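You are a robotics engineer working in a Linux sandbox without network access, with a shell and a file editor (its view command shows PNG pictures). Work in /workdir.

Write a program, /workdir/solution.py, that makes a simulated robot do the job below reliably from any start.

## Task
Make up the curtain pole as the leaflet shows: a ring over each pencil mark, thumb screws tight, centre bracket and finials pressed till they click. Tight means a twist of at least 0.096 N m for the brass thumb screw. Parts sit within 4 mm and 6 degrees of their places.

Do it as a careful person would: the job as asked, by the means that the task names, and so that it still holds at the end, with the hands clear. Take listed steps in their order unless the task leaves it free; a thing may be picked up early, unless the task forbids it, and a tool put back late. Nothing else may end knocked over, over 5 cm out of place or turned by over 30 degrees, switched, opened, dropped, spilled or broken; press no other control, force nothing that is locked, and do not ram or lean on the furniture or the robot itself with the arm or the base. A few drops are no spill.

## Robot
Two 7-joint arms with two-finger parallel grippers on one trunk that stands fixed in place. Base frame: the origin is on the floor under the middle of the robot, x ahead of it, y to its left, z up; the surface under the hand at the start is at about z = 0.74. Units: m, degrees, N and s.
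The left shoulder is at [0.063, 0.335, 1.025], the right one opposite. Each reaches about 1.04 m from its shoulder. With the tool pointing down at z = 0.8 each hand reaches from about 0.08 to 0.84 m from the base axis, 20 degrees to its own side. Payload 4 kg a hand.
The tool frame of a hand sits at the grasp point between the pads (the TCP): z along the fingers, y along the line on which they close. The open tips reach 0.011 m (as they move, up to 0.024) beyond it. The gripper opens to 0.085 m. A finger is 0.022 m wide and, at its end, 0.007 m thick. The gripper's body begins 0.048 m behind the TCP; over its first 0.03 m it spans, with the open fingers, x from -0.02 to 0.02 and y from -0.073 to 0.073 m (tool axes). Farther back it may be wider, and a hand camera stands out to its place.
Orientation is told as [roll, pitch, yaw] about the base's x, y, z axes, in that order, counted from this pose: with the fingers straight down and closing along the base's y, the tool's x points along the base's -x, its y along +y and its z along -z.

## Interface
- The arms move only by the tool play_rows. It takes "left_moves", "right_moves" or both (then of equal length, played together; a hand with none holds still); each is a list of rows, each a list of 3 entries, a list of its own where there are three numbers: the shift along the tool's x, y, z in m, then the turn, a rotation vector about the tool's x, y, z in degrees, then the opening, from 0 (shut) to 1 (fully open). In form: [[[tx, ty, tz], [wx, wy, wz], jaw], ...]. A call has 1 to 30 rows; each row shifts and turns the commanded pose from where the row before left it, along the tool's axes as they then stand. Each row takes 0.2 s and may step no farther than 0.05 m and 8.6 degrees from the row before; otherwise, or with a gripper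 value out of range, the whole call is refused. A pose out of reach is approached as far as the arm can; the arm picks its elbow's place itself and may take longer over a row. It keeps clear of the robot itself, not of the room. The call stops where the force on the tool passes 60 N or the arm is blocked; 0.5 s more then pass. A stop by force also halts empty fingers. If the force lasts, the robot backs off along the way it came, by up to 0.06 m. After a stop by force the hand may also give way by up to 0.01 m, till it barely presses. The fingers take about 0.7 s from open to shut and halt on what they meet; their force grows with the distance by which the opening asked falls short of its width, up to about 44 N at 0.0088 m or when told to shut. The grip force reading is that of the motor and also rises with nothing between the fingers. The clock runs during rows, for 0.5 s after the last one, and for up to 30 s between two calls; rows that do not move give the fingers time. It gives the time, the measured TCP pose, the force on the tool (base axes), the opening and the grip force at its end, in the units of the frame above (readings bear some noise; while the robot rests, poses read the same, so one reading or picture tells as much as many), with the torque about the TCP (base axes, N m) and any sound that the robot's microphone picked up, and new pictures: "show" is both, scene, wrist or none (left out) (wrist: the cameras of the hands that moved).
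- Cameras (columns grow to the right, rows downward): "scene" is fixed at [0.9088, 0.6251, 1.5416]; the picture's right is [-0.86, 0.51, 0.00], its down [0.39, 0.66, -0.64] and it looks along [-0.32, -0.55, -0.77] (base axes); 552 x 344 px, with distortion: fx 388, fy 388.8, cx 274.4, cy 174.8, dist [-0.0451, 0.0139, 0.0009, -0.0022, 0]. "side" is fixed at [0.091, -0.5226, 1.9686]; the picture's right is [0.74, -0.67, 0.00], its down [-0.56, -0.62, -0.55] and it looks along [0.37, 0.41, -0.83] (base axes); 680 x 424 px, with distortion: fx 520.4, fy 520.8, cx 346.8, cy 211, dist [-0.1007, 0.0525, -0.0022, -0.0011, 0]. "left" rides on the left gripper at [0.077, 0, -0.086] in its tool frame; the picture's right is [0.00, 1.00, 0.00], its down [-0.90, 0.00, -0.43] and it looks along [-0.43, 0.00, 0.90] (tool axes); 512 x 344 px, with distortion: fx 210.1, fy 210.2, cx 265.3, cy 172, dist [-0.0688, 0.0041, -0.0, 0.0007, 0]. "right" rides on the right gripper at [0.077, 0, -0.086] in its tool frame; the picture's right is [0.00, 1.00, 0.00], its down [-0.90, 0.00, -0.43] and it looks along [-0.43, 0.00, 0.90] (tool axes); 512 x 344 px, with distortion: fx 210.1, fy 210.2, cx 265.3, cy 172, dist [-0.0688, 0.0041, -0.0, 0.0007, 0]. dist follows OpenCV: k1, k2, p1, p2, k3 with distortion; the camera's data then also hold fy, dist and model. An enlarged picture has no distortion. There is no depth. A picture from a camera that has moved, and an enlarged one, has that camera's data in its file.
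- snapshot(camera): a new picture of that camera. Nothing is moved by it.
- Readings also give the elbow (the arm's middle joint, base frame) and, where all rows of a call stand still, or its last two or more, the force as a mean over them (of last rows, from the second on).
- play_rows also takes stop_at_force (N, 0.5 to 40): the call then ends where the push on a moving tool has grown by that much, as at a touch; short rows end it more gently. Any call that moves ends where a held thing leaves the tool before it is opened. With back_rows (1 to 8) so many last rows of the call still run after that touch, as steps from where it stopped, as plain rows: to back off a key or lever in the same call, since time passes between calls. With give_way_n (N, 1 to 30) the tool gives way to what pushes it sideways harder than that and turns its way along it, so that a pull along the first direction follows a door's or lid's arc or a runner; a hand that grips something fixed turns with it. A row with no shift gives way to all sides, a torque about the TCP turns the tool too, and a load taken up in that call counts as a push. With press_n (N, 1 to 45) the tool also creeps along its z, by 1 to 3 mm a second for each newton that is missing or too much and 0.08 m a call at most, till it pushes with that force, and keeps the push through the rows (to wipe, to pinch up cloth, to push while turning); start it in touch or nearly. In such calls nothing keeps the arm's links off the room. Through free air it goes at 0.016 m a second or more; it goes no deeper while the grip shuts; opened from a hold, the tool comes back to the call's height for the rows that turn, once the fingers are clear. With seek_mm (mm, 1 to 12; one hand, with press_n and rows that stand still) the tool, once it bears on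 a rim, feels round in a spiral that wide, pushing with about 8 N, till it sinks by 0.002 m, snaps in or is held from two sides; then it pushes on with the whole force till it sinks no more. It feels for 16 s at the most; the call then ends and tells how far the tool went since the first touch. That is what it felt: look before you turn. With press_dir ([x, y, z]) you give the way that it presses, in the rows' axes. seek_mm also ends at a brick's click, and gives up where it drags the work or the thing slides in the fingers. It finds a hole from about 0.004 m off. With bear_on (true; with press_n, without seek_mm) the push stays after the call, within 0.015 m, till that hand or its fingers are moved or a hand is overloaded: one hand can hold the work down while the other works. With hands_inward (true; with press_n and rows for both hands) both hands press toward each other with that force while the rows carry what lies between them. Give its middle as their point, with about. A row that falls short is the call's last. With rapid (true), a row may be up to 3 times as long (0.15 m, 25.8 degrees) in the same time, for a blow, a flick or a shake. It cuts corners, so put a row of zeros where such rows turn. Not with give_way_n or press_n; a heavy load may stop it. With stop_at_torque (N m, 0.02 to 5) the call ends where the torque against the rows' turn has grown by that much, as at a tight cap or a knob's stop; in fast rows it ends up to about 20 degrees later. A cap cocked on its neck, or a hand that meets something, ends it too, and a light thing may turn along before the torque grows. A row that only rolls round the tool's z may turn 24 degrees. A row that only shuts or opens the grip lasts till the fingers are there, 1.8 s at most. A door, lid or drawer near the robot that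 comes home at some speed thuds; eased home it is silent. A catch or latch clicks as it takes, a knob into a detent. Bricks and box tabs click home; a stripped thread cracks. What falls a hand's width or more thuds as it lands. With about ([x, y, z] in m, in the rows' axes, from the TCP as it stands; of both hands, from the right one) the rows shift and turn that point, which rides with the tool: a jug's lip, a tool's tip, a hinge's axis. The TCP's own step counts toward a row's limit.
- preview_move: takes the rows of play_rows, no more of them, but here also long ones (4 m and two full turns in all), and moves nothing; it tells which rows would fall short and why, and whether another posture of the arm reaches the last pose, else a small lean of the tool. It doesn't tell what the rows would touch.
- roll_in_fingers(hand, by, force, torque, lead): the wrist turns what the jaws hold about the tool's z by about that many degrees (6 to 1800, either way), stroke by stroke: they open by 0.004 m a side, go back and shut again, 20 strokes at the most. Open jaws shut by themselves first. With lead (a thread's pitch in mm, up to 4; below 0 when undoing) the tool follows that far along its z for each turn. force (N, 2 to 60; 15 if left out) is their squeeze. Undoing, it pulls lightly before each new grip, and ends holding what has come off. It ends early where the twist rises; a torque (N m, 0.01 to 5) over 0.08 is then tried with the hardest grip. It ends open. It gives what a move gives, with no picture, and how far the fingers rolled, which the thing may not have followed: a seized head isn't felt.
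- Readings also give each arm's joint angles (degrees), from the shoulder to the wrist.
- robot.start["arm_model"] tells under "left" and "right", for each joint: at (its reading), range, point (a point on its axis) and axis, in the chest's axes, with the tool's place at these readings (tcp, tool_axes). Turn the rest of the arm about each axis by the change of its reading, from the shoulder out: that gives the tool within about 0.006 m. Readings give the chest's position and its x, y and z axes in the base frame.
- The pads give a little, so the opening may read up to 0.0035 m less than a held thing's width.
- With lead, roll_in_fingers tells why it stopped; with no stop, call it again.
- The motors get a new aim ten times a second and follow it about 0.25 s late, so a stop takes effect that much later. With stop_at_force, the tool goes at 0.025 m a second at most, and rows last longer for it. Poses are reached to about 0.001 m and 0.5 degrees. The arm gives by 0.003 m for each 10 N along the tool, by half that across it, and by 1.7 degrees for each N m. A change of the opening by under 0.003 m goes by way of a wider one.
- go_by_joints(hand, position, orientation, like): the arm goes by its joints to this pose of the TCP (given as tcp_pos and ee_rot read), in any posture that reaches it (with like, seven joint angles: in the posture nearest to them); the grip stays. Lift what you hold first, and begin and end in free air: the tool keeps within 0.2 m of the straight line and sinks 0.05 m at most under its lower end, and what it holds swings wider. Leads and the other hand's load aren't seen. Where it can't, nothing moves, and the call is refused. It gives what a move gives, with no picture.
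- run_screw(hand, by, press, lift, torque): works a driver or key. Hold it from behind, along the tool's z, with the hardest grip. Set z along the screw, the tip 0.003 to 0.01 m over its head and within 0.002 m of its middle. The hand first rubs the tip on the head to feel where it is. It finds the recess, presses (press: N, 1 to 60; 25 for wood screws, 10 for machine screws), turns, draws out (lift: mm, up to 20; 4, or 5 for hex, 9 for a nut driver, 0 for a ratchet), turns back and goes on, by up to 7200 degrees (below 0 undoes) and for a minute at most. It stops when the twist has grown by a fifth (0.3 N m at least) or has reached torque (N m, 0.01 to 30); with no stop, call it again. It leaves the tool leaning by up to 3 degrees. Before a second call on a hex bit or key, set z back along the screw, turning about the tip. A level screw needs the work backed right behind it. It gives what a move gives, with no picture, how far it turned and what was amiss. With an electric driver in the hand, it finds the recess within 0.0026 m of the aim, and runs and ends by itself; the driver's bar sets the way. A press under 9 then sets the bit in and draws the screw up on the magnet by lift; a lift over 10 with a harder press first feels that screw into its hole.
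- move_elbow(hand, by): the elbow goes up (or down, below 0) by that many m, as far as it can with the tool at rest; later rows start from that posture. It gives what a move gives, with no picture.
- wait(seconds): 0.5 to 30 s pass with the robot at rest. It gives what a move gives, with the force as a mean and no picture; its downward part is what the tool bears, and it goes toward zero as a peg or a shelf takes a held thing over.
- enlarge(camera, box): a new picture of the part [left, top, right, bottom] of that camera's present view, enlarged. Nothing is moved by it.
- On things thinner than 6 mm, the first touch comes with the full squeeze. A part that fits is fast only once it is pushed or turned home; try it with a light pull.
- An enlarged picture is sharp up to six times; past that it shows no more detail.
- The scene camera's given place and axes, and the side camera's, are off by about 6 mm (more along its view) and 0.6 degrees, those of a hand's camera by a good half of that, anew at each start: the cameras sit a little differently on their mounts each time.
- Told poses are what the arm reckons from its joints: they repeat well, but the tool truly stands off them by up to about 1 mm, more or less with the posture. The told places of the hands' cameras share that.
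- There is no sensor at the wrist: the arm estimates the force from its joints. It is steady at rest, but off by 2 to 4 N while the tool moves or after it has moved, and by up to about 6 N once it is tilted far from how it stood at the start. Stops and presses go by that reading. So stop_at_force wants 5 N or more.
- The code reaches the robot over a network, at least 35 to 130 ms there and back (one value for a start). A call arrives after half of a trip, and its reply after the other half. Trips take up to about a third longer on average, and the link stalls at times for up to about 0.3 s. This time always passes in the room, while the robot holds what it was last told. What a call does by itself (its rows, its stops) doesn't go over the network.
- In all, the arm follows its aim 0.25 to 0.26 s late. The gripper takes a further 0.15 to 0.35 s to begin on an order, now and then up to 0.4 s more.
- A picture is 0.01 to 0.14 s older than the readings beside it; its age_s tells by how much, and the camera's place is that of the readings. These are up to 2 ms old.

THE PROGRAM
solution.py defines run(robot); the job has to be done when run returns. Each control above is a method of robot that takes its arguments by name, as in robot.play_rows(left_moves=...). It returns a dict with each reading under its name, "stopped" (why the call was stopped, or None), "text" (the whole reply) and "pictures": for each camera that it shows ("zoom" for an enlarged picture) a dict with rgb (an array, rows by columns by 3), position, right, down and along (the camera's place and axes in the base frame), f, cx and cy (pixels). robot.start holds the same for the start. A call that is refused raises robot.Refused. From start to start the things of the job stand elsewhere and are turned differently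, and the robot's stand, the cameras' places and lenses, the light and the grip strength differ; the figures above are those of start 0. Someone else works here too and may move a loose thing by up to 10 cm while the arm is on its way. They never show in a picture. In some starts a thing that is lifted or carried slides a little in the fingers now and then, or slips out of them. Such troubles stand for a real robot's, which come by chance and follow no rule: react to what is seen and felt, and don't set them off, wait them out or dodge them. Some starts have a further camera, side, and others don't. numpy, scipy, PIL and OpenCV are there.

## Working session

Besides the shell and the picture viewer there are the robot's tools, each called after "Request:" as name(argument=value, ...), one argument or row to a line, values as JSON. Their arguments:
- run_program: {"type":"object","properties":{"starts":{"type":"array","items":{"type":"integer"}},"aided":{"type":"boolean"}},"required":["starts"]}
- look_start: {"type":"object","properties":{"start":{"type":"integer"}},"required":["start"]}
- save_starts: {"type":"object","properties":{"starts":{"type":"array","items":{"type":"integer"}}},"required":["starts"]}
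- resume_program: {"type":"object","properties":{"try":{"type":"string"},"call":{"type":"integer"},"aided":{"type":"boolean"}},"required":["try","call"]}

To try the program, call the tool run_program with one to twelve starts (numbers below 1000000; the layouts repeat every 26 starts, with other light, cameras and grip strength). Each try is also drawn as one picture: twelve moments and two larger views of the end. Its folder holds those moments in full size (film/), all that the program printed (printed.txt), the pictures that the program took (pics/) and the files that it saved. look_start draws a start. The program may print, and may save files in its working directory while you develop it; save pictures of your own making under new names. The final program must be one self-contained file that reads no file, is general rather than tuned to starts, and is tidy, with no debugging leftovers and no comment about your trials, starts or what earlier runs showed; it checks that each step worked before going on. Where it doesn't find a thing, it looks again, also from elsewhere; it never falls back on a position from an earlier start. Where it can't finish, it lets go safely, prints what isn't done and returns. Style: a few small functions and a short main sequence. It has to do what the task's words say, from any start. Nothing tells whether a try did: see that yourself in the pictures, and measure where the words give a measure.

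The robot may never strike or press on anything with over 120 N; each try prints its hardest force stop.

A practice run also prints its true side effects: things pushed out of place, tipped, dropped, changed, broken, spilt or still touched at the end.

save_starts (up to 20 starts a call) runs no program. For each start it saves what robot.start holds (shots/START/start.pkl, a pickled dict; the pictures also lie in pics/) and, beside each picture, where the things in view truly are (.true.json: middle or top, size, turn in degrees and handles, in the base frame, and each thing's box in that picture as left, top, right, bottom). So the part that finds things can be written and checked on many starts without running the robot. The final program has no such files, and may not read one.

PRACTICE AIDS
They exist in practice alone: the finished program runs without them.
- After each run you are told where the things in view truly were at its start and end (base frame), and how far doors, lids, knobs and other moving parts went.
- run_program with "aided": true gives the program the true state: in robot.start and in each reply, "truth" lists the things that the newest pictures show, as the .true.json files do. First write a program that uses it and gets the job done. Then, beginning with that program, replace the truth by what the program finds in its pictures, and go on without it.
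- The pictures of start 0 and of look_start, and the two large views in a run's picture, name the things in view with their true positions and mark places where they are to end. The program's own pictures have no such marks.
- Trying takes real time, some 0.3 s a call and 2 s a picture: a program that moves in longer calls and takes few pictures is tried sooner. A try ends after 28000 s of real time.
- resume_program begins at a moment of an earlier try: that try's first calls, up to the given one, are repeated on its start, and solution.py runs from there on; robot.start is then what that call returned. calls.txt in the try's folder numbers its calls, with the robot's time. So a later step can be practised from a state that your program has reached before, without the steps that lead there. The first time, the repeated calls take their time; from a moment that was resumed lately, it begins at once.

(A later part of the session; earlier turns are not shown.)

```bash
cd /workdir/dev; cat d_see.py e_parts.py
```

```text
# ---------------------------------------------------------------- fitting outlines to pictures

DARK, WARM = np.array([2.2, 0, -1.6]), np.array([-1.0, 0, 1.0])   # how log colour changes on leaving a part


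class Picture:
    """An undistorted picture of a hand camera, with the hand's own outline as a blind region."""

    def __init__(self, data, arm):
        self.rgb = data["rgb"].astype(np.float32)
        self.f, self.centre = data["f"], np.array([data["cx"], data["cy"]])
        self.size = np.array(self.rgb.shape[1::-1])
        axes = Rotation.from_matrix(np.column_stack([data["right"], data["down"], data["along"]])).as_matrix()
        self.tool = pose(data["position"], axes) @ inv(CAMERA_AS_TOLD)
        self.arm = arm
        self.blind = np.zeros(self.rgb.shape[:2], np.uint8)
        self.paint(hand_solids(arm.gap), self.tool, 0.001, self.blind)
        self.paint(hand_solids(arm.other.gap), arm.other.pose, 0.003, self.blind)

    @property
    def view(self):
        """Takes base coordinates to the camera's."""
        return inv(self.tool @ self.arm.camera)

    def pixels(self, seen):
        return self.centre + self.f * seen[..., :2] / np.maximum(seen[..., 2:], 0.005)

    def paint(self, solids, T, margin=0.0, onto=None):
        mask = np.zeros_like(self.blind) if onto is None else onto
        for solid in solids:
            seen = apply(self.view @ T, solid)
            if seen[:, 2].max() > 0.01:
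                hull = cv2.convexHull(np.clip(self.pixels(seen), -20000, 20000).astype(np.float32))
                hull = np.round(hull * 8).astype(np.int32)
                cv2.fillConvexPoly(mask, hull, 1, shift=3)
                grow = int(2 * margin * self.f / max(seen[:, 2].mean(), 0.05))
                if grow:
                    cv2.polylines(mask, [hull], True, 1, grow, shift=3)
        return mask

    def surround(self, thing):
        """Note what else may hide a thing, and where something as dark as it is lies behind it."""
        others = [t for t in self.arm.cell.things if t is not thing]
        self.screens, self.murk = boxes_of(others), np.zeros_like(self.blind)
        for other in others:
            self.paint(other.kind.dark, other.pose, onto=self.murk)

    def hidden(self, points):
        """Which points (base frame) lie behind other things."""
        frames, halves = self.screens
        eye = inv(self.view)[:3, 3]
        rays = (points - eye - 0.001 * unit(points - eye)) @ np.swapaxes(frames[:, :3, :3], 1, 2) + 1e-12
        start = (frames[:, :3, :3] @ eye + frames[:, :3, 3])[:, None]
        enter, leave = np.sort([(s * halves[:, None] - start) / rays for s in (-1, 1)], axis=0)
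        return (np.maximum(enter.max(2), 0) < np.minimum(leave.min(2), 1)).any(0)

    def inside(self, uv, border=2):
        return ((uv > border) & (uv < self.size - 1 - border)).all(-1)

    def under(self, mask, uv):
        u, v = np.moveaxis(np.clip(np.round(uv), 0, self.size - 1).astype(int), -1, 0)
        return mask[v, u] > 0

    def colours(self, uv, image=None):
        uv = uv.astype(np.float32)
        return cv2.remap(self.rgb if image is None else image, uv[..., 0], uv[..., 1], cv2.INTER_LINEAR,
                         borderMode=cv2.BORDER_REPLICATE)


def hull_outline(picture, solid, M, spacing):
    """Points of a solid on its outline in the picture, and the outward normals there; M takes it to the camera."""
    uv = picture.pixels(apply(M, solid))
    ring = cv2.convexHull(uv.astype(np.float32), returnPoints=False)[:, 0]
    ring = np.append(ring, ring[0])
    steps = np.diff(uv[ring], axis=0)
    run = np.r_[0, np.cumsum(np.linalg.norm(steps, axis=1))]
    at = np.arange(spacing / 2, run[-1], max(spacing, run[-1] / 1500))
    edge = np.searchsorted(run, at) - 1
    share = ((at - run[edge]) / np.diff(run)[edge])[:, None]
    return (1 - share) * solid[ring[edge]] + share * solid[ring[edge + 1]], unit(steps[edge, ::-1] * (1, -1))


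def outline(picture, layers, T, spacing=4.0):
    """The visible outline of a model at T: model points, their normals in the picture, and colour cues."""
    M = picture.view @ T
    found = [(np.zeros((0, 3)), np.zeros((0, 2)), np.zeros((0, 3)))]
    for cue, solids, hiders in layers:
        mask = picture.paint(solids + hiders, T) | picture.blind | picture.murk * (cue is DARK)
        for solid in solids:
            if apply(M, solid)[:, 2].min() < 0.02:
                continue
            points, normals = hull_outline(picture, solid, M, spacing)
            uv = picture.pixels(apply(M, points))
            keep = picture.inside(uv, 4) & ~picture.under(mask, uv + 2.5 * normals)
            keep &= ~picture.under(picture.blind, uv - 2 * normals)
            found.append((points[keep], normals[keep], np.tile(cue, (keep.sum(), 1))))
    return [np.vstack(column) for column in zip(*found)]


def find_edges(picture, uv, normals, cues, reach):
    """Offset along each normal of the best edge within reach (pixels), and whether it is a clear one."""
    steps = np.arange(-np.ceil(reach) - 4, np.ceil(reach) + 4.1, 0.5)
    line = uv[:, None] + steps[None, :, None] * normals[:, None]
    sideways = normals[:, None, ::-1] * (1, -1)
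    profile = sum(picture.colours(line + k * sideways) for k in (-1.2, 0, 1.2)) / 3
    level = np.einsum("nsc,nc->ns", np.log(profile + 10), cues)
    rise = ndimage.gaussian_filter1d(level, 1.0, axis=1)
    rise = rise[:, 11:-5] - rise[:, 5:-11]
    best = 8 + (np.minimum(rise, 0.5 + 0.2 * rise) * np.exp(-0.5 * (steps[8:-8] / reach) ** 2)).argmax(1)
    rows = np.arange(len(uv))[:, None]
    window = profile[rows, best[:, None] + np.arange(-6, 7)]
    within, beyond = window[:, :3].mean(1), window[:, -3:].mean(1)
    change = beyond - within
    share = np.einsum("nsc,nc->ns", window[:, 2:-2] - within[:, None], change)
    share = np.clip(share / (np.sum(change ** 2, axis=1, keepdims=True) + 1e-6), 0, 1)
    offset = steps[best] + 2.25 - 0.5 * share.sum(1)
    return offset, rise[rows[:, 0], best - 8] > 0.12


def match(picture, layers, T, reach):
    """Pairs of model points and the edge points seen for them within reach (metres), and how many were sought."""
    points, normals, cues = outline(picture, layers, T)
    shown = ~picture.hidden(apply(T, points))
    points, normals, cues = points[shown], normals[shown], cues[shown]
    if not len(points):
        return points, normals, np.zeros((0, 2)), 0
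    seen = apply(picture.view @ T, points)
    uv = picture.pixels(seen)
    offset, clear = find_edges(picture, uv, normals, cues, max(2.0, reach * picture.f / np.median(seen[:, 2])))
    return points[clear], normals[clear], (uv + offset[:, None] * normals)[clear], len(points)


def misfits(picture, M, points, normals, edges):
    """Distances of the edges from the outline, in metres at the thing."""
    seen = apply(M, points)
    return np.sum((picture.pixels(seen) - edges) * normals, axis=1) * seen[:, 2] / picture.f


def solve(residuals, x, spread, noise):
    """Robust Gauss-Newton steps on x, which is held to zero as firmly as its spread says."""
    for _ in range(4):
        r = residuals(x)
        J = np.column_stack([(residuals(x + 1e-5 * e) - r) / 1e-5 for e in np.eye(len(x))])
        w = 0.1 / (noise * (1 + (r / noise) ** 2)) ** 2
        x = x - np.linalg.solve(J.T * w @ J + np.diag(spread ** -2.0), J.T * w @ r + x / spread ** 2)
    return x


def narrowing(reach):
    return [r for r in (0.02, 0.012, 0.007, 0.004, 0.002) if r <= reach] + [0.001, 0.001]


def in_si(spread):
    return np.maximum(np.r_[np.array(spread[:3]) / 1000, np.radians(spread[3:])], 1e-7)


def fit(pictures, thing, spread, reach, frame=None):
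    """Move a thing's model until its outline lies on the edges. The spread (3 x mm, 3 x degrees) says how free it is
    in the given frame. Gives the pose, the share of the outline that agrees, and the outline's number of points."""
    frame = thing.pose if frame is None else frame
    local = inv(frame) @ thing.pose
    for picture in pictures:
        picture.surround(thing)
    views = [p.view @ frame for p in pictures]
    grain = min(np.linalg.norm(apply(V @ local, thing.kind.middle)) / p.f for p, V in zip(pictures, views))
    x = np.zeros(6)

    def residuals(x):
        T = twist(x) @ local
        return np.concatenate([misfits(p, V @ T, *m[:3]) for p, V, m in zip(pictures, views, pairs)])

    for reach in narrowing(reach):
        pairs = [match(p, thing.kind.layers, frame @ twist(x) @ local, reach) for p in pictures]
        x = solve(residuals, x, in_si(spread), max(0.4 * reach, 0.7 * grain))
    sought = sum(m[3] for m in pairs)
    return frame @ twist(x) @ local, np.sum(np.abs(residuals(x)) < max(0.0006, 1.2 * grain)) / max(sought, 1), sought


def calibrate(cell, pictures):
    """Fit the batten and the mounts of both hand cameras together."""
    batten, arms = cell.batten, list(cell.arms.values())
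    start = batten.pose
    for picture in pictures:
        picture.surround(batten)
    spread = np.r_[in_si((10, 10, 0.5, 0.05, 0.05, 3)), np.tile(in_si((3, 3, 4, 0.4, 0.4, 0.4)), 2)]
    x = np.zeros(18)

    def residuals(x):
        batten.pose = start @ twist(x[:6])
        for arm, change in zip(arms, x[6:].reshape(2, 6)):
            arm.camera = CAMERA_AS_TOLD @ twist(change)
        return np.concatenate([misfits(p, p.view @ batten.pose, *m[:3]) for p, m in zip(pictures, pairs)] + [[]])

    pairs = []
    for reach in [0.012] + narrowing(0.012):
        residuals(x)
        pairs = [match(p, BATTEN.layers, batten.pose, reach) for p in pictures]
        x = solve(residuals, x, spread, max(0.4 * reach, 0.0005))
    return np.sum(np.abs(residuals(x)) < 0.001) / max(sum(m[3] for m in pairs), 1)
# ---------------------------------------------------------------- the parts
# Frames: brackets, rings and poles have y along the pole; screws and finials stand on their origin, z up;
# the batten has its origin on the table under its middle and x away from the robot. Sizes are in mm.

TABLE = 0.74
PLATE_TOP, POLE_AXIS, BLOCK_TOP = 0.024, 0.090, 0.106
MARKS = (0.064, 0.108, 0.152)
RING_RADIUS, RING_WIRE, POLE_RADIUS = 0.0187, 0.0024, 0.008


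class Kind:
    """What a sort of thing looks like (layers of cue, solids, solids that only hide) and the room it takes."""

    def __init__(self, name, layers, room):
        self.name, self.layers = name, layers
        self.room = np.array(room, float) / 1000
        self.solids = [solid for _, solids, _ in layers for solid in solids]
        self.body = self.solids + [solid for _, _, hiders in layers for solid in hiders]
        self.dark = [solid for cue, solids, _ in layers for solid in solids if cue is DARK]
        self.balls = np.vstack([self._fill(*b) for b in self.room])
        self.corners = np.vstack([box(*b) for b in room])
        self.middle = (self.corners.min(0) + self.corners.max(0)) / 2

    @staticmethod
    def _fill(centre, size):
        radius = min(size.min() / 2, 0.008)
        spans = [np.linspace(radius - s / 2, s / 2 - radius, int(np.ceil(s / radius / 2))) for s in size]
        return [np.r_[centre + p, radius] for p in itertools.product(*spans)]


def hoop(pieces=20):
    a = np.linspace(0, 2 * np.pi, pieces + 1)
    beads = [ball(1000 * RING_RADIUS * np.array([np.sin(t), 0, np.cos(t)]), 1000 * RING_WIRE, 60) for t in a]
    return [np.vstack(pair) for pair in zip(beads, beads[1:])]


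ENDS = (1, -1)
PLATES = [box((0, 0, 23), (48, 52, 2))] + [box((0, 212 * e, 23), (52, 76, 2)) for e in ENDS]
SHOES = [box((0, 193 * e, 28), (45, 42, 8)) for e in ENDS]
LINES = [box((0, 1000 * y * e, 22), (68, 2, 0.2)) for y in MARKS for e in ENDS]
BATTEN = Kind("batten", [(DARK, PLATES + LINES, SHOES), (WARM, [box((0, 0, 11), (75, 500, 22), 1.5)], PLATES + SHOES)],
              [((0, 0, 12), (75, 500, 24)), ((0, 0, 30), (10, 20, 12)),
               ((0, 193, 28), (45, 42, 8)), ((0, -193, 28), (45, 42, 8))])
CENTRE = Kind("centre bracket",
              [(DARK, [box((0, 0, 67.7), (25, 72, 28.6), 3.2), box((0, 0, 35), (14, 14, 60), 0.7),
                       box((0, 0, 9), (25.4, 36, 18), 1)], []),
               (DARK, [lathe((0, 20 * e, 82), Z, (0, 3.1)) for e in ENDS], [])],
              [((0, 0, 67.7), (25, 72, 28.6)), ((0, 0, 35), (14, 14, 40)), ((0, 0, 9), (26, 36, 18))])
END = Kind("end bracket",
           [(DARK, [lathe((0, 0, 66), Y, (-6.9, 13.1), (-6.3, 13.7), (6.3, 13.7), (6.9, 13.1)),
                    box((0, 0, 30), (13.7, 13.7, 56), 0.5),
                    np.vstack([box((0, 0, 2), (30, 24, 4)), box((0, 0, 2), (24, 30, 4))])], [])],
           [((0, 0, 66), (27, 14, 27)), ((0, 0, 30), (14, 14, 52)), ((0, 0, 2), (30, 30, 4))])
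POLE = Kind("half pole",
            [(DARK, [lathe((0, 0, 0), Y, (0, 6.8), (1.2, 7.9), (200.5, 7.9), (201.5, 7))],
              [lathe((0, 0, 0), Y, (190, 4.7), (216, 4.7))])],
            [((0, 101, 0), (15, 202, 7)), ((0, 101, 0), (7, 202, 15)), ((0, 209, 0), (8, 14, 8))])
SCREW = Kind("thumb screw",
             [(WARM, [lathe((0, 0, 0), Z, (10, 9.9), (21.5, 9.9), (22, 9.4)), lathe((0, 0, 0), Z, (0, 2.9), (11, 2.9))], [])],
             [((0, 0, 16), (19, 19, 12)), ((0, 0, 5), (6, 6, 10))])
FINIAL = Kind("finial",
              [(WARM, [ball((0, 0, 33.5), 16.1), lathe((0, 0, 0), Z, (0, 11), (1, 12), (11.5, 12), (15.5, 8))], [])],
              [((0, 0, 33.5), (30, 30, 32)), ((0, 0, 9), (23, 23, 18))])
RING = Kind("ring", [(WARM, hoop(), [])],
            [((0, 0, 19), (28, 5, 5)), ((0, 0, -22), (28, 5, 11)), ((18, 0, 0), (7, 5, 36)), ((-18, 0, 0), (7, 5, 36))])
RACK = Kind("ring rack", [(WARM, [box((0, 0, 3), (60.5, 211, 6)), box((0, 0, 19), (32, 210, 26))], [])],
            [((0, 0, 3), (60, 210, 6)), ((0, 0, 19), (32, 210, 26))])
CRADLE = Kind("pole cradle", [(WARM, [box((0, 0, 3), (88, 132, 6))] + [box((0, 58 * e, 12), (88, 16, 24)) for e in ENDS], [])],
              [((0, 0, 3), (88, 132, 6))] + [((0, 58 * e, 12), (88, 16, 24)) for e in ENDS])
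BLOCK = Kind("screw block", [(WARM, [box((0, 0, 9), (40, 100, 18))], [])], [((0, 0, 9), (40, 100, 18))])
WORK = Kind("curtain pole", [(DARK, [], [])], [((0, 0, 72), (28, 72, 100)), ((0, 0, 78), (44, 420, 52))])


def resting(kind, *orientations):
    """Poses of a kind's middle, over a point of the table, when it rests in these orientations."""
    points = np.vstack(kind.solids) - kind.middle
    return [shift(z=-apply(R, points)[:, 2].min()) @ R for R in orientations]


UPRIGHT = np.eye(4)
IN_CRADLE, IN_RACK, RACK_PITCH = 0.024, 0.041, 0.034
for _kind in (BATTEN, RACK, CRADLE, BLOCK):
    _kind.rests = resting(_kind, UPRIGHT)
CENTRE.rests = resting(CENTRE, UPRIGHT, turn(Y, 90), turn(X, 180))
END.rests = resting(END, UPRIGHT, turn(Y, 91), turn(X, 96.1))
SCREW.rests = resting(SCREW, UPRIGHT, turn(Y, 90), turn(X, 180))
FINIAL.rests = resting(FINIAL, UPRIGHT, turn(Y, 83))
POLE.rests = resting(POLE, UPRIGHT)
RING.rests = resting(RING, turn(X, 90))


def yaws(kind, rest, step):
    """The different ways in which a kind, resting so, can be turned on the table."""
    upright = abs(rest[2, 2]) > 0.99
    if upright and kind in (SCREW, FINIAL):
        return [0]
    return np.arange(0, 180 if upright and kind is not POLE else 360, step)


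def slots_of(holder):
    """Where rings stand in the rack, or half poles lie in the cradle."""
    if holder.kind is RACK:
        return [holder.pose @ shift(0, RACK_PITCH * (k - 2.5), IN_RACK) for k in range(6)]
    return [holder.pose @ shift(0.026 * side, -0.101, IN_CRADLE) for side in ENDS]


class Thing:
    """A thing on the table, in a hand, or seated on the batten; `local` is its pose in that carrier's frame,
    `place` the pose on the batten for which it is meant."""

    def __init__(self, kind, T):
        self.kind, self.carrier, self.local, self.place = kind, None, T, None
        self.rivals, self.missing, self.fast = [], False, False

    @property
    def middle(self):
        return apply(self.pose, self.kind.middle)

    @property
    def pose(self):
        return self.local if self.carrier is None else self.carrier.pose @ self.local

    @pose.setter
    def pose(self, T):
        self.local = T if self.carrier is None else inv(self.carrier.pose) @ T

    def ride(self, carrier):
        T = self.pose
        self.carrier = carrier
        self.pose = T


def boxes_of(things, more=()):
    """The room these things take: for each box, the pose that takes base coordinates to its own, and its half size."""
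    boxes = [(t.pose @ pose(centre), size) for t in things for centre, size in t.kind.room] + list(more)
    return np.reshape([inv(T) for T, _ in boxes], (-1, 4, 4)), np.reshape([size for _, size in boxes], (-1, 3)) / 2
```

```bash
cd /workdir/dev; cat f_arm.py g_find.py g_survey.py
```

```text
# ---------------------------------------------------------------- the room and the arms

CAMERA_AS_TOLD = shift(0.0766, 0, -0.0859) @ turn(Y, -25.5) @ turn(Z, 90)
FULL_GAP = 0.085


class Trouble(Exception):
    """A step did not work out."""


def expect(condition, complaint):
    if not condition:
        raise Trouble(complaint)


def moved_balls(T, balls):
    """Balls carried by each of the poses T."""
    T = np.reshape(T, (-1, 4, 4))
    centres = np.einsum("nij,mj->nmi", T[:, :3, :3], balls[:, :3]) + T[:, None, :3, 3]
    return np.c_[centres.reshape(-1, 3), np.tile(balls[:, 3], len(T))]


def link_balls(side, joints):
    elbow, wrist, _ = forward(side, np.atleast_2d(joints))
    points = [SHOULDERS[side] + s * (elbow - SHOULDERS[side]) for s in np.linspace(0.4, 1, 5)]
    points = np.vstack(points + [elbow + s * (wrist - elbow) for s in np.linspace(0.2, 1, 5)])
    return np.c_[points, np.full(len(points), 0.058)]


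def crowding(gaps):
    """A cost for passing this close to things; infinite where something would be touched."""
    return np.inf if gaps.min() < 0.0008 else np.sum((np.clip(0.01 - gaps, 0, None) / 0.005) ** 2)


class Cell:
    """The robot and all that is known of the table."""

    def __init__(self, robot):
        self.robot, self.reply = robot, dict(robot.start)
        self.arms = {side: Arm(self, side) for side in OUTWARD}
        self.things, self.batten = [], None
        self.front, self.right, self.left = 0.45, -0.54, 0.44
        self.table, self.clicked = None, False

    def call(self, control, **arguments):
        reply = getattr(self.robot, control)(**arguments)
        self.reply.update(reply)
        self.clicked |= any(sound in reply.get("heard", "") for sound in ("snap", "click"))
        return reply

    def loose(self, kind):
        return [t for t in self.things if t.kind is kind and t.carrier is None]

    def seated(self, kind=None):
        return [t for t in self.things if t.carrier is self.batten and kind in (None, t.kind)]

    def on_table(self, x, y):
        return cv2.pointPolygonTest(self.table, (float(x), float(y)), False) >= 0

    def keep_out(self):
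        """The table, the space past its ends, and the space behind the work, where the leaflet stands."""
        boxes = [(shift(self.front + 0.48, 0, TABLE - 0.1), (1, 3, 0.2)),
                 (shift(0.5, self.left + 0.58, 1), (3, 1, 3)), (shift(0.5, self.right - 0.58, 0.3), (3, 1, 1))]
        if self.batten is None:
            return boxes + [(shift(1, 0, TABLE), (1.1, 3, 0.24)), (shift(1.35, 0, 1), (1, 3, 1))]
        places = apply(inv(self.batten.pose), [t.pose[:3, 3] for t in self.things if t.carrier is None])
        rear = places[np.abs(places[:, 1]) < 0.38, 0].max() + 0.07
        return boxes + [(self.batten.pose @ shift(rear) @ turn(Y, 15) @ shift(0.15, 0, 0.18), (0.3, 0.7, 0.4))]

    def obstacles(self, ignore=(), more=()):
        things = [t for t in self.things if t not in ignore and not isinstance(t.carrier, Arm)]
        return boxes_of(things, self.keep_out() + list(more))


def gaps_to(obstacles, balls):
    """The least distance from the balls to each box."""
    frames, halves = obstacles
    gaps = np.full(len(frames), 1.0)
    low, high = balls[:, :3].min(0), balls[:, :3].max(0)
    middle = np.abs(frames[:, :3, :3] @ ((low + high) / 2) + frames[:, :3, 3]) - halves
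    near = (middle < np.abs(frames[:, :3, :3]) @ ((high - low) / 2) + 0.08).all(1)
    out = np.abs(balls[:, :3] @ np.swapaxes(frames[near, :3, :3], 1, 2) + frames[near, None, :3, 3]) - halves[near, None]
    distance = np.linalg.norm(np.maximum(out, 0), axis=2) + np.minimum(out.max(2), 0) - balls[:, 3]
    gaps[near] = distance.min(1)
    return gaps


def along_path(poses, step=0.015):
    path = [poses[0]]
    for A, B in zip(poses, poses[1:]):
        distance, degrees = apart(A, B)
        count = int(max(distance / step, degrees / 10)) + 1
        path += [between(A, B, (k + 1) / count) for k in range(count)]


def over(T):
    """A pose above T and above all that stands on the table."""
    return shift(-0.02, 0, max(0.01, 0.99 - T[2, 3])) @ T


class Arm:
    def __init__(self, cell, side):
        self.cell, self.side, self.out = cell, side, OUTWARD[side]
        self.camera = CAMERA_AS_TOLD
        self.aim, self.opening, self.grip, self.lane = self.pose, FULL_GAP, None, []

    def read(self, name):
        return np.array(self.cell.reply[f"{self.side}_{name}"])

    @property
    def pose(self):
        return pose(self.read("tcp_pos"), Rotation.from_euler("xyz", self.read("ee_rot"), degrees=True).as_matrix() @ TOOL_DOWN)

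    @property
    def gap(self):
        return float(self.read("finger_gap"))

    @property
    def other(self):
        return self.cell.arms["right" if self.side == "left" else "left"]

    @property
    def load(self):
        return next((t for t in self.cell.things if t.carrier is self), None)

    @property
    def rest(self):
        return shift(0.6, 0.38 * self.out, 1.04) @ leaning(0, 22)

    def balls(self):
        balls = hand_balls(self.gap)
        return np.vstack([balls, moved_balls(self.load.local, self.load.kind.balls)]) if self.load else balls

    # planning

    def strains(self, poses):
        """Postures for the first pose, and how hard it is to go on from each through the other poses."""
        joints, strain = map(np.array, zip(*[postures(self.side, T) for T in poses]))
        wrist_roll = np.abs(np.diff(joints[..., 4], axis=0)).max(0, initial=0)
        return joints[0], strain.max(0) + np.minimum(wrist_roll / 90, 1.5) ** 2

    def cost(self, poses, openings, obstacles):
        """How hard it is for the hand to pass through these poses in straight lines, with an opening for each leg."""
        joints, strain = self.strains(poses)
        for k in np.argsort(strain):
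            if np.isfinite(strain[k]) and gaps_to(obstacles, link_balls(self.side, joints[k])).min() > 0.005:
                balls = [moved_balls(along_path(poses[n:n + 2]), hand_balls(gap)) for n, gap in enumerate(openings)]
                return strain[k] + crowding(gaps_to(obstacles, np.vstack(balls)))
        return np.inf

    def body(self, joints, balls):
        return np.vstack([link_balls(self.side, joints), moved_balls(forward(self.side, joints)[2], balls)])

    def swing_test(self, obstacles):
        """A test of the straight way between two sets of joint angles: the arm must stay 2 cm from everything,
        or at least as far as it is at the ends."""
        own, others = self.balls(), self.other.body(self.other.read("joint angles"), self.other.balls()[::3])

        def gaps(joints):
            balls = self.body(joints, own)
            big = balls[balls[:, 3] > 0.0075]
            return np.append(gaps_to(obstacles, balls), (cdist(big[:, :3], others[:, :3]) - big[:, 3:] - others[:, 3]).min())

        def clear(start, end):
            least = np.minimum(0.02, np.minimum(gaps(start), gaps(end)) - 0.002)
            way = np.linspace(start, end, int(np.abs(end - start).max() / 3) + 3)
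            return all((gaps(joints) > least).all() for joints in (way[len(way) // 2], way[1::5], way))

        return clear

    def posture_near(self, T, joints):
        choices, strain = postures(self.side, T)
        return choices[np.argmin(strain + np.abs(choices - joints).max(1) / 10)] if np.isfinite(strain.min()) else joints

    def detours(self, start, end):
        """Joint angles halfway between two sets, with the hand lifted, and more and more scattered."""
        scatter = np.random.default_rng(len(self.cell.things) + int(self.cell.reply["time_s"])).normal(size=(150, 7))
        vias = (start + end) / 2 + np.linspace(0, 1, 150)[:, None] * (scatter * (20, 15, 20, 20, 25, 25, 25) - (0, 25, 0, 0, 0, 0, 0))
        tips = forward(self.side, vias)[2][:, :3, 3]
        allowed = ((vias > JOINT_LOW + 12) & (vias < JOINT_HIGH - 12)).all(1) & (vias[:, 1] > 5)
        return vias[allowed & (tips[:, 0] > 0.4) & (tips[:, 2] > 0.95) & (tips[:, 2] < 1.25)]

    def route(self, poses):
        """Joint angles along a clear way to the first of these poses."""
        obstacles = self.cell.obstacles()
        clear, now = self.swing_test(obstacles), self.read("joint angles")
        joints, strain = self.strains(poses)
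        ends = [joints[k] for k in np.argsort(strain + np.abs(joints - now).max(1) / 100)
                if np.isfinite(strain[k]) and gaps_to(obstacles, link_balls(self.side, joints[k])).min() > 0.005]
        up = self.posture_near(over(self.pose), now)
        up = up if clear(now, up) else now
        for end in ends[:4]:
            down = self.posture_near(over(poses[0]), end)
            down = down if clear(down, end) else end
            detours = ([up, via, down] for via in self.detours(up, down))
            for stops in itertools.chain(([], [down], [up], [up, down]), detours):
                chain = [now] + stops + [end]
                if all(clear(a, b) for a, b in zip(chain, chain[1:])):
                    return chain
        return None

    def legs(self, start, end):
        """The straight way between two sets of joint angles, in legs on which the tool keeps near its line."""
        way = np.linspace(start, end, 21)
        track = forward(self.side, way)[2][:, :3, 3]
        if (np.linalg.norm(track - np.linspace(track[0], track[-1], 21), axis=1).max() < 0.12
                and track[:, 2].min() > track[[0, -1], 2].min() - 0.03 and np.abs(end - start).max() < 150):
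            return [end] * int(np.abs(end - start).max() > 0)
        return self.legs(start, way[10]) + self.legs(way[10], end)

    # moving

    def swing(self, T, joints):
        """Go by the joints; False if the robot will not."""
        orientation = Rotation.from_matrix(T[:3, :3] @ TOOL_DOWN).as_euler("xyz", degrees=True)
        try:
            stopped = self.cell.call("go_by_joints", hand=self.side, position=T[:3, 3].tolist(),
                                     orientation=orientation.tolist(), like=joints.tolist())["stopped"]
        except self.cell.robot.Refused:
            return False
        self.aim = self.pose if stopped else T
        if stopped:
            raise Trouble(stopped)
        return True

    def travel(self, *poses):
        """Go through free air to the first pose, in a posture that suits the others too."""
        self.lane = []
        for _ in range(4):
            chain = self.route(poses)
            if chain:
                legs = [joints for a, b in zip(chain, chain[1:]) for joints in self.legs(a, b)]
                if all(self.swing(forward(self.side, q)[2], q) for q in legs[:-1]) and self.swing(poses[0], chain[-1]):
                    return
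            self.move(over(self.pose), between(over(self.pose), over(poses[0]), 0.5))
            self.aim = self.pose
        raise Trouble(f"the {self.side} arm has no clear way")

    def park(self):
        if apart(self.pose, self.rest)[0] > 0.02:
            self.travel(self.rest)

    def rows(self, poses, speed, spin):
        """Rows that take the aim through these poses; each makes up for the rounding of the one before."""
        rows = []
        for goal in poses:
            start = self.aim
            distance, degrees = apart(start, goal)
            count = int(max(distance / speed, degrees / spin) / 0.2) + 1
            for k in range(count):
                step = inv(self.aim) @ between(start, goal, (k + 1) / count)
                offset, rotation = step[:3, 3].round(4), rotvec(step).round(1)
                rows.append([offset.tolist(), rotation.tolist(), self.opening / FULL_GAP])
                self.aim = self.aim @ twist(np.r_[offset, np.radians(rotation)])
        return rows

    def still(self, count=1):
        return [[[0, 0, 0], [0, 0, 0], self.opening / FULL_GAP]] * count

    def play(self, rows, **options):
        return self.cell.call("play_rows", **{f"{self.side}_moves": rows}, **options)["stopped"]

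    def move(self, *poses, speed=0.12, spin=40, **options):
        """Straight lines through these poses; gives the reason if the move was stopped."""
        rows = self.rows(poses, speed, spin)
        for first in range(0, len(rows), 30):
            stopped = self.play(rows[first:first + 30], **options)
            if stopped:
                self.aim = self.pose
                return stopped
        return None

    def go(self, *poses, **options):
        """A move through free air."""
        stopped = self.move(*poses, **options)
        distance, degrees = apart(self.pose, self.aim)
        if distance > 0.0018 or degrees > 0.9:
            self.aim = self.pose
        if stopped or distance > 0.015:
            raise Trouble(stopped or f"the {self.side} hand fell short")

    def settle(self, T):
        """Go to T and trim the aim until the measured pose agrees."""
        if apart(self.pose, T)[0] > 0.002:
            self.go(T, speed=0.06)
        for _ in range(2):
            distance, degrees = apart(self.pose, T)
            if distance > 0.0008 or degrees > 0.7:
                self.move(between(self.aim, self.aim @ inv(self.pose) @ T, 0.6))

    def open_to(self, opening):
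        self.opening = float(np.clip(opening, 0, FULL_GAP))
        self.play(self.still())

    def press(self, direction, newtons, **options):
        """Creep along a direction (batten axes) until the push is this hard."""
        along = (inv(self.pose) @ self.cell.batten.pose)[:3, :3] @ direction
        self.play(self.still(8), press_n=newtons, press_dir=along.tolist(), **options)
        self.aim = self.pose

    # looking

    def picture(self, frame):
        reply = self.cell.call("enlarge", camera=self.side, box=[int(v) for v in frame])
        return Picture(reply["pictures"]["zoom"], self)

    def look(self, points, margin=0.01):
        """An enlarged picture that takes in these points (base frame)."""
        lens = self.cell.robot.start["pictures"][self.side]
        size = np.array(lens["rgb"].shape[1::-1])
        seen = apply(inv(self.pose @ self.camera), np.atleast_2d(points))
        seen[:, 2] = np.maximum(seen[:, 2], 0.03)
        ray = np.clip(np.vstack([(seen[:, :2] + m) / seen[:, 2:] for m in (-margin, margin)]), -1.5, 1.5)
        uv = (lens["cx"], lens["cy"]) + lens["f"] * ray * (1 + lens["dist"][0] * np.sum(ray ** 2, 1, keepdims=True))
        uv = np.clip(uv, 0, size)
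        span = size * max(1 / 6, (np.ptp(uv, axis=0) / size).max())
        corner = np.clip((uv.min(0) + uv.max(0) - span) / 2, 0, size - span)
        return self.picture(np.r_[corner, corner + span])


def viewpoint(target, heading, lean, distance):
    """The tool pose that puts the target in the middle of the hand camera's picture."""
    camera = pose(R=(leaning(heading, lean) @ CAMERA_AS_TOLD)[:3, :3])
    return pose(target) @ camera @ shift(z=-distance) @ inv(CAMERA_AS_TOLD)


# ---------------------------------------------------------------- finding things

ON_TABLE = (8, 8, 0.3, 0.1, 0.1, 8)
IN_HAND = (1.5, 0.5, 1.5, 0.7, 1.5, 0.7)
SLID = (6, 0.5, 6, 1.5, 12, 1.5)


def upright_at(T):
    return pose(T[:3, 3])


def accept(thing, T, agreement, count, least=0.5):
    """Where the pictures agree with a thing's model, its pose is brought up to date."""
    agrees = agreement > least and count > 20
    if agrees:
        thing.pose = T
    return agrees


def refit(pictures, thing, spread, reach, frame=None):
    return accept(thing, *fit(pictures, thing, spread, reach, frame))


def see_standing(arm, thing, reach):
    spread = (5, 5, 1, 2, 2, 5) if thing.kind is RING else ON_TABLE
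    picture = arm.look(apply(thing.pose, thing.kind.corners), 0.003 + reach)
    return refit([picture], thing, spread, reach, pose(thing.middle))


def see_load(arm):
    """Look at the thing in the fingers, allowing that it may have slid or swung about the line on which they close."""
    thing, frame = arm.load, arm.pose @ shift(z=0.012)
    near = box((0, 30, 0), (16, 60, 16)) if thing.kind is POLE else thing.kind.corners
    pictures = [arm.look(apply(thing.pose, near), 0.009)]
    firm, slid = fit(pictures, thing, IN_HAND, 0.004, frame), fit(pictures, thing, SLID, 0.012, frame)
    return accept(thing, *(slid if slid[1] > firm[1] + 0.08 else firm))


def fit_along(picture, thing, spread, reach, frame):
    """Like fit; where the outline agrees poorly, the thing is also sought up to 3 cm away along the batten."""
    believed, along = thing.pose, picture.arm.cell.batten.pose[:3, 1]
    best = fit([picture], thing, spread, reach, frame)
    for offset in (0, 0.012, -0.012, 0.024, -0.024):
        if best[1] < 0.8:
            thing.pose = pose(offset * along) @ believed
            other = fit([picture], thing, np.multiply(spread, 1.5), 0.007, pose(offset * along) @ frame)
            best = other if other[1] > best[1] + 0.1 else best
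    thing.pose = believed
    return best


def see_batten(arm, y, reach=0.004):
    """Look at the batten around this place along it. Its long edges alone agree anywhere, so more must."""
    batten = arm.cell.batten
    picture = arm.look(apply(batten.pose, box((0, 1000 * np.clip(y, -0.17, 0.17), 22), (75, 160, 0))), 0.003 + reach)
    spread = (750 * reach, 750 * reach, 0.3, 0.03, 0.03, 150 * reach)
    return accept(batten, *fit_along(picture, batten, spread, reach, batten.pose @ shift(y=y)), least=0.7)


def check_batten(arm, y, reach=0.004):
    expect(see_batten(arm, y, reach), "the batten is not where it was")


def batten_pictures(arm):
    """Close pictures of the batten from several sides."""
    cell, pictures = arm.cell, []
    middle = cell.batten.pose @ shift(0, 0.06 * arm.out, PLATE_TOP)
    for heading, lean, distance in ((0, 30, 0.22), (-50, 50, 0.24), (0, 65, 0.26), (45, 50, 0.24)):
        try:
            arm.travel(viewpoint(middle[:3, 3], yaw_of(middle) + heading * arm.out, lean, distance))
        except Trouble:
            continue
        pictures.append(arm.look(apply(middle, box((0, 0, 0), (60, 230, 0)))))
    return pictures


# ---------------------------------------------------------------- taking stock of the table

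VIEWS = (-0.02, 0.12, 0.26, 0.4, -0.1, -0.24, -0.38, -0.52)
CELL, CORNER, CELLS = 0.003, np.array([0.2, -1.1, 0.0015]), (28, 680, 370)      # a grid over the table; z, y, x
ANYTHING, BLACK, BRASS, BARE = range(4)
STOCK = {BATTEN: (1, ANYTHING), RACK: (1, ANYTHING), CRADLE: (1, ANYTHING), BLOCK: (1, ANYTHING), POLE: (2, BLACK),
         CENTRE: (1, BLACK), END: (2, BLACK), FINIAL: (2, BRASS), RING: (6, BRASS), SCREW: (2, BRASS)}


def ramp(values, low, high):
    return np.clip((values - low) / (high - low), 0, 1)


def places_of(cells):
    """The x and y of cells of the grid's lowest layer, given by their numbers."""
    return CORNER[:2] + CELL * np.stack(np.divmod(cells, CELLS[2])[::-1], axis=-1)


def materials(picture):
    """How far each pixel shows anything, black metal, brass or the bare table, judged against the table's colour."""
    level = np.log(cv2.GaussianBlur(picture.rgb, (0, 0), 0.7) + 4)
    table = np.median(level[level[..., 2] >= np.quantile(level[..., 2], 0.75)], axis=0)
    red, green, blue = np.moveaxis(level - table, -1, 0).astype(np.float32)
    black = ramp(-green, 0.55, 0.95) * ramp(red - blue, 0.45, 0.25)
    return np.array([np.maximum(black, ramp(red - blue, 0.1, 0.25)), black, ramp(green - (red + blue) / 2, 0.06, 0.16),
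                     ramp(green, -0.5, -0.3) * ramp(np.abs(red - blue), 0.16, 0.08)])


@functools.lru_cache(None)
def points_within(kind):
    """Some points spread through a kind's body, about its middle."""
    points = np.random.default_rng(0).uniform(kind.corners.min(0), kind.corners.max(0), (3000, 3))
    faces = [ConvexHull(solid, qhull_options="QJ").equations for solid in kind.solids]
    return points[np.any([(points @ f[:, :3].T + f[:, 3]).max(1) < -0.0007 for f in faces], axis=0)][:120] - kind.middle


class Overview:
    """Pictures of the table from above. What has been found in them is struck out, so that it is found only once."""

    def __init__(self, pictures):
        self.pictures = pictures
        self.shows = [materials(p) for p in pictures]
        self.open = [np.float32(1 - p.blind) for p in pictures]
        bare = np.max([self.level(p, shows[BARE], 0) for p, shows in zip(pictures, self.shows)], axis=0)
        bare = cv2.morphologyEx(np.uint8(bare > 0.5), cv2.MORPH_OPEN, np.ones((3, 3), np.uint8))
        rim = max(cv2.findContours(bare, cv2.RETR_EXTERNAL, cv2.CHAIN_APPROX_SIMPLE)[0], key=cv2.contourArea)
        self.top = cv2.fillConvexPoly(np.zeros_like(bare), cv2.convexHull(rim), 1) > 0
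        self.table = np.float32(CORNER[:2] + CELL * cv2.convexHull(rim)[:, 0])

    @staticmethod
    def level(picture, image, layer):
        """An image as it would lie on one layer of the grid."""
        M = picture.view @ pose(CORNER + (0, 0, TABLE + CELL * layer))
        lens = [[picture.f, 0, picture.centre[0]], [0, picture.f, picture.centre[1]], [0, 0, 1]]
        return cv2.warpPerspective(image, lens @ (M[:3, [0, 1, 3]] * (CELL, CELL, 1)), CELLS[:0:-1],
                                   flags=cv2.INTER_LINEAR | cv2.WARP_INVERSE_MAP)

    def strike(self, thing):
        for picture, weight in zip(self.pictures, self.open):
            weight[picture.paint(thing.kind.body, thing.pose, 0.0015) > 0] = 0

    def carve(self, material):
        """For each cell of the grid, the share of the pictures that show this material there."""
        images = [np.dstack([shows[material] * weight, weight]) for shows, weight in zip(self.shows, self.open)]
        sums = np.array([sum(self.level(p, image, k) for p, image in zip(self.pictures, images)) for k in range(CELLS[0])])
        return (sums[..., 0] + 0.1) / (sums[..., 1] + 0.3) * self.top

    def likeness(self, thing):
        """How much more of the material lies within the thing's outline than just around it."""
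        sums = np.full((2, 2), 1e-3) * (0, 1)
        for picture, shows, weight in zip(self.pictures, self.shows, self.open):
            mask = picture.paint(thing.kind.solids, thing.pose)
            for k, region in enumerate((mask, cv2.dilate(mask, np.ones((7, 7), np.uint8)) - mask)):
                sums[k] += np.sum((shows[STOCK[thing.kind][1]] * weight)[region > 0]), np.sum(weight[region > 0])
        return sums[0, 0] / (sums[0, 1] + 20) - sums[1, 0] / sums[1, 1]

    def guesses(self, kind, rest, filled, starts):
        """The poses in which a thing, resting so over one of these cells, lies best within the filled cells."""
        within, found = points_within(kind), []
        for yaw in yaws(kind, rest, np.clip(0.5 / np.ptp(within, axis=0).max(), 2, 15)):
            x, y, z = np.round((apply(turn(Z, yaw) @ rest, within) - CORNER * Z) / CELL).astype(int).T
            steps = (np.clip(z, 0, CELLS[0] - 1) * CELLS[1] + y) * CELLS[2] + x
            likely = starts[np.argsort(filled.take(starts[:, None] + steps[:12], mode="clip").sum(1))[-400:]]
            shares = filled.take(likely[:, None] + steps, mode="clip").mean(1)
            found += [(shares[k], likely[k], yaw) for k in np.argsort(shares)[-16:]]
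        return [standing(*places_of(cell), TABLE, yaw) @ rest @ pose(-kind.middle) for _, cell, yaw in sorted(found)[-16:]]

    def refined(self, kind, T):
        """A thing near this pose, fitted to the nearest pictures, and its likeness."""
        thing = Thing(kind, T)
        frame = upright_at(T @ pose(kind.middle))
        near = sorted(self.pictures, key=lambda p: abs(p.tool[1, 3] - frame[1, 3]))[:5 if kind is BATTEN else 3]
        fitted = Thing(kind, fit(near, thing, ON_TABLE, 0.012 if kind in (BATTEN, POLE) else 0.004, frame)[0])
        return max((self.likeness(thing), thing), (self.likeness(fitted) + 0.04, fitted), key=lambda pair: pair[0])

    def ranked(self, kind, filled, starts):
        """The best find over these cells for each way of resting, with its likeness; the best of all comes first."""
        poses = [max(self.guesses(kind, rest, filled, starts), key=lambda T: self.likeness(Thing(kind, T))) for rest in kind.rests]
        return sorted([self.refined(kind, T) for T in poses], key=lambda pair: -pair[0])

    def find(self, kind):
        """The thing of this kind that shows best, if any; its rivals are the poses that show nearly as well."""
        filled = self.carve(STOCK[kind][1])
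        starts = np.flatnonzero(ndimage.maximum_filter(filled[:12].max(0), 15 if kind is RING else 3) > 0.5)
        best, thing = self.ranked(kind, filled, starts)[0] if len(starts) else (0, None)
        log('   ', kind.name, round(float(best), 2), thing and np.round(thing.middle, 3))
        if best < 0.3:
            return None
        if len(kind.rests) > 1:
            nearby = starts[np.linalg.norm(places_of(starts) - thing.middle[:2], axis=1) < 0.02]
            thing.rivals = [t.pose for likeness, t in self.ranked(kind, filled, nearby) if likeness > best - 0.12]
        return thing

    def held_by(self, holder):
        """The rings that stand in the rack, or the half poles that lie in the cradle."""
        kind = RING if holder.kind is RACK else POLE
        found = [self.refined(kind, T) for T in slots_of(holder)]
        log('    slots', [round(float(s), 2) for s, _ in found])
        return [thing for likeness, thing in found if likeness > 0.15]


def above(cell, y):
    """Bring the nearer hand's camera over the table at this y; gives the arm."""
    arm = cell.arms["left" if y > -0.06 else "right"]
    arm.other.park()
    arm.travel(shift(0.6, np.clip(y, VIEWS[-1], max(VIEWS)), 1.03) @ leaning(0, 25))
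    return arm


def overview_pictures(cell):
    pictures = []
    for y in VIEWS:
        arm = above(cell, y)
        pictures.append(arm.picture((92, 4, 440, 238)))
        if arm.load:
            pictures[-1].paint(arm.load.kind.body, arm.load.pose, 0.01, pictures[-1].blind)
    return pictures


def spigot_shows(pictures, T):
    """How much detail the pictures show where a half pole at T would have its spigot."""
    detail = [np.abs(cv2.Laplacian(np.log(cv2.GaussianBlur(p.rgb[..., 1], (0, 0), 1.5) + 10), -1))
              [p.paint([box((0, 210, 0), (10, 10, 4))], T) > p.blind] for p in pictures]
    return np.concatenate(detail + [[0]]).mean()


def look_closer(cell, thing):
    """Settle by two enlarged pictures which way up a thing rests, or which way round a half pole lies."""
    points = apply(thing.pose, thing.kind.corners)
    step = 0.04 if thing.kind is POLE else 0.16
    pictures = [above(cell, thing.middle[1] + offset).look(points, 0.02) for offset in (step, -step)]
    frame = upright_at(thing.pose @ pose(thing.kind.middle))
    fits = [fit(pictures, thing, ON_TABLE, 0.007, frame) for thing.pose in thing.rivals or [thing.pose]]
    thing.pose, thing.rivals = max(fits, key=lambda result: result[1])[0], []
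    if thing.kind is POLE:
        log('    spigot', [spigot_shows(pictures, T) for T in (thing.pose, thing.pose @ shift(y=0.2015) @ turn(Z, 180))])
        thing.pose = max(thing.pose, thing.pose @ shift(y=0.2015) @ turn(Z, 180), key=lambda T: spigot_shows(pictures, T))


def take_stock(cell, pictures):
    """Find the batten and all loose things anew; what is seated on the batten or held in a hand is kept.
    A part that was missed in its place is given up there only if it turns up on the table."""
    view = Overview(pictures)
    batten = view.find(BATTEN)
    expect(batten, "the batten is not to be seen")
    cell.table = view.table
    (cell.front, cell.right), cell.left = view.table.min(0), view.table[:, 1].max()
    cell.batten = cell.batten or batten
    cell.batten.pose = batten.pose @ turn(Z, 180 * (batten.pose[0, 0] < 0))
    missed = [t for t in cell.seated() if t.missing]
    cell.things = [cell.batten] + [t for t in cell.things if t.carrier and t not in missed]
    for thing in [cell.batten] + cell.seated():
        view.strike(thing)
    for kind, (count, _) in STOCK.items():
        while sum(t.kind is kind for t in cell.things) < count and (thing := view.find(kind)):
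            for found in (view.held_by(thing) if kind in (RACK, CRADLE) else []) + [thing]:
                cell.things.append(found)
                view.strike(found)
        cell.things += [t for t in missed if t.kind is kind][:max(count - sum(t.kind is kind for t in cell.things), 0)]


def survey(cell, pictures):
    take_stock(cell, pictures)
    for thing in cell.things:
        if len(thing.rivals) > 1 or thing in cell.loose(POLE):
            look_closer(cell, thing)


def get_ready(cell):
    """Find everything, and learn from the batten how the hand cameras sit on their mounts."""
    pictures = overview_pictures(cell)
    take_stock(cell, pictures)
    close = []
    for arm in cell.arms.values():
        arm.other.park()
        close += batten_pictures(arm)
    agreement = calibrate(cell, close)
    log('CAL', agreement, len(close))
    expect(agreement > 0.7, "the batten does not look as it should")
    survey(cell, pictures)
```

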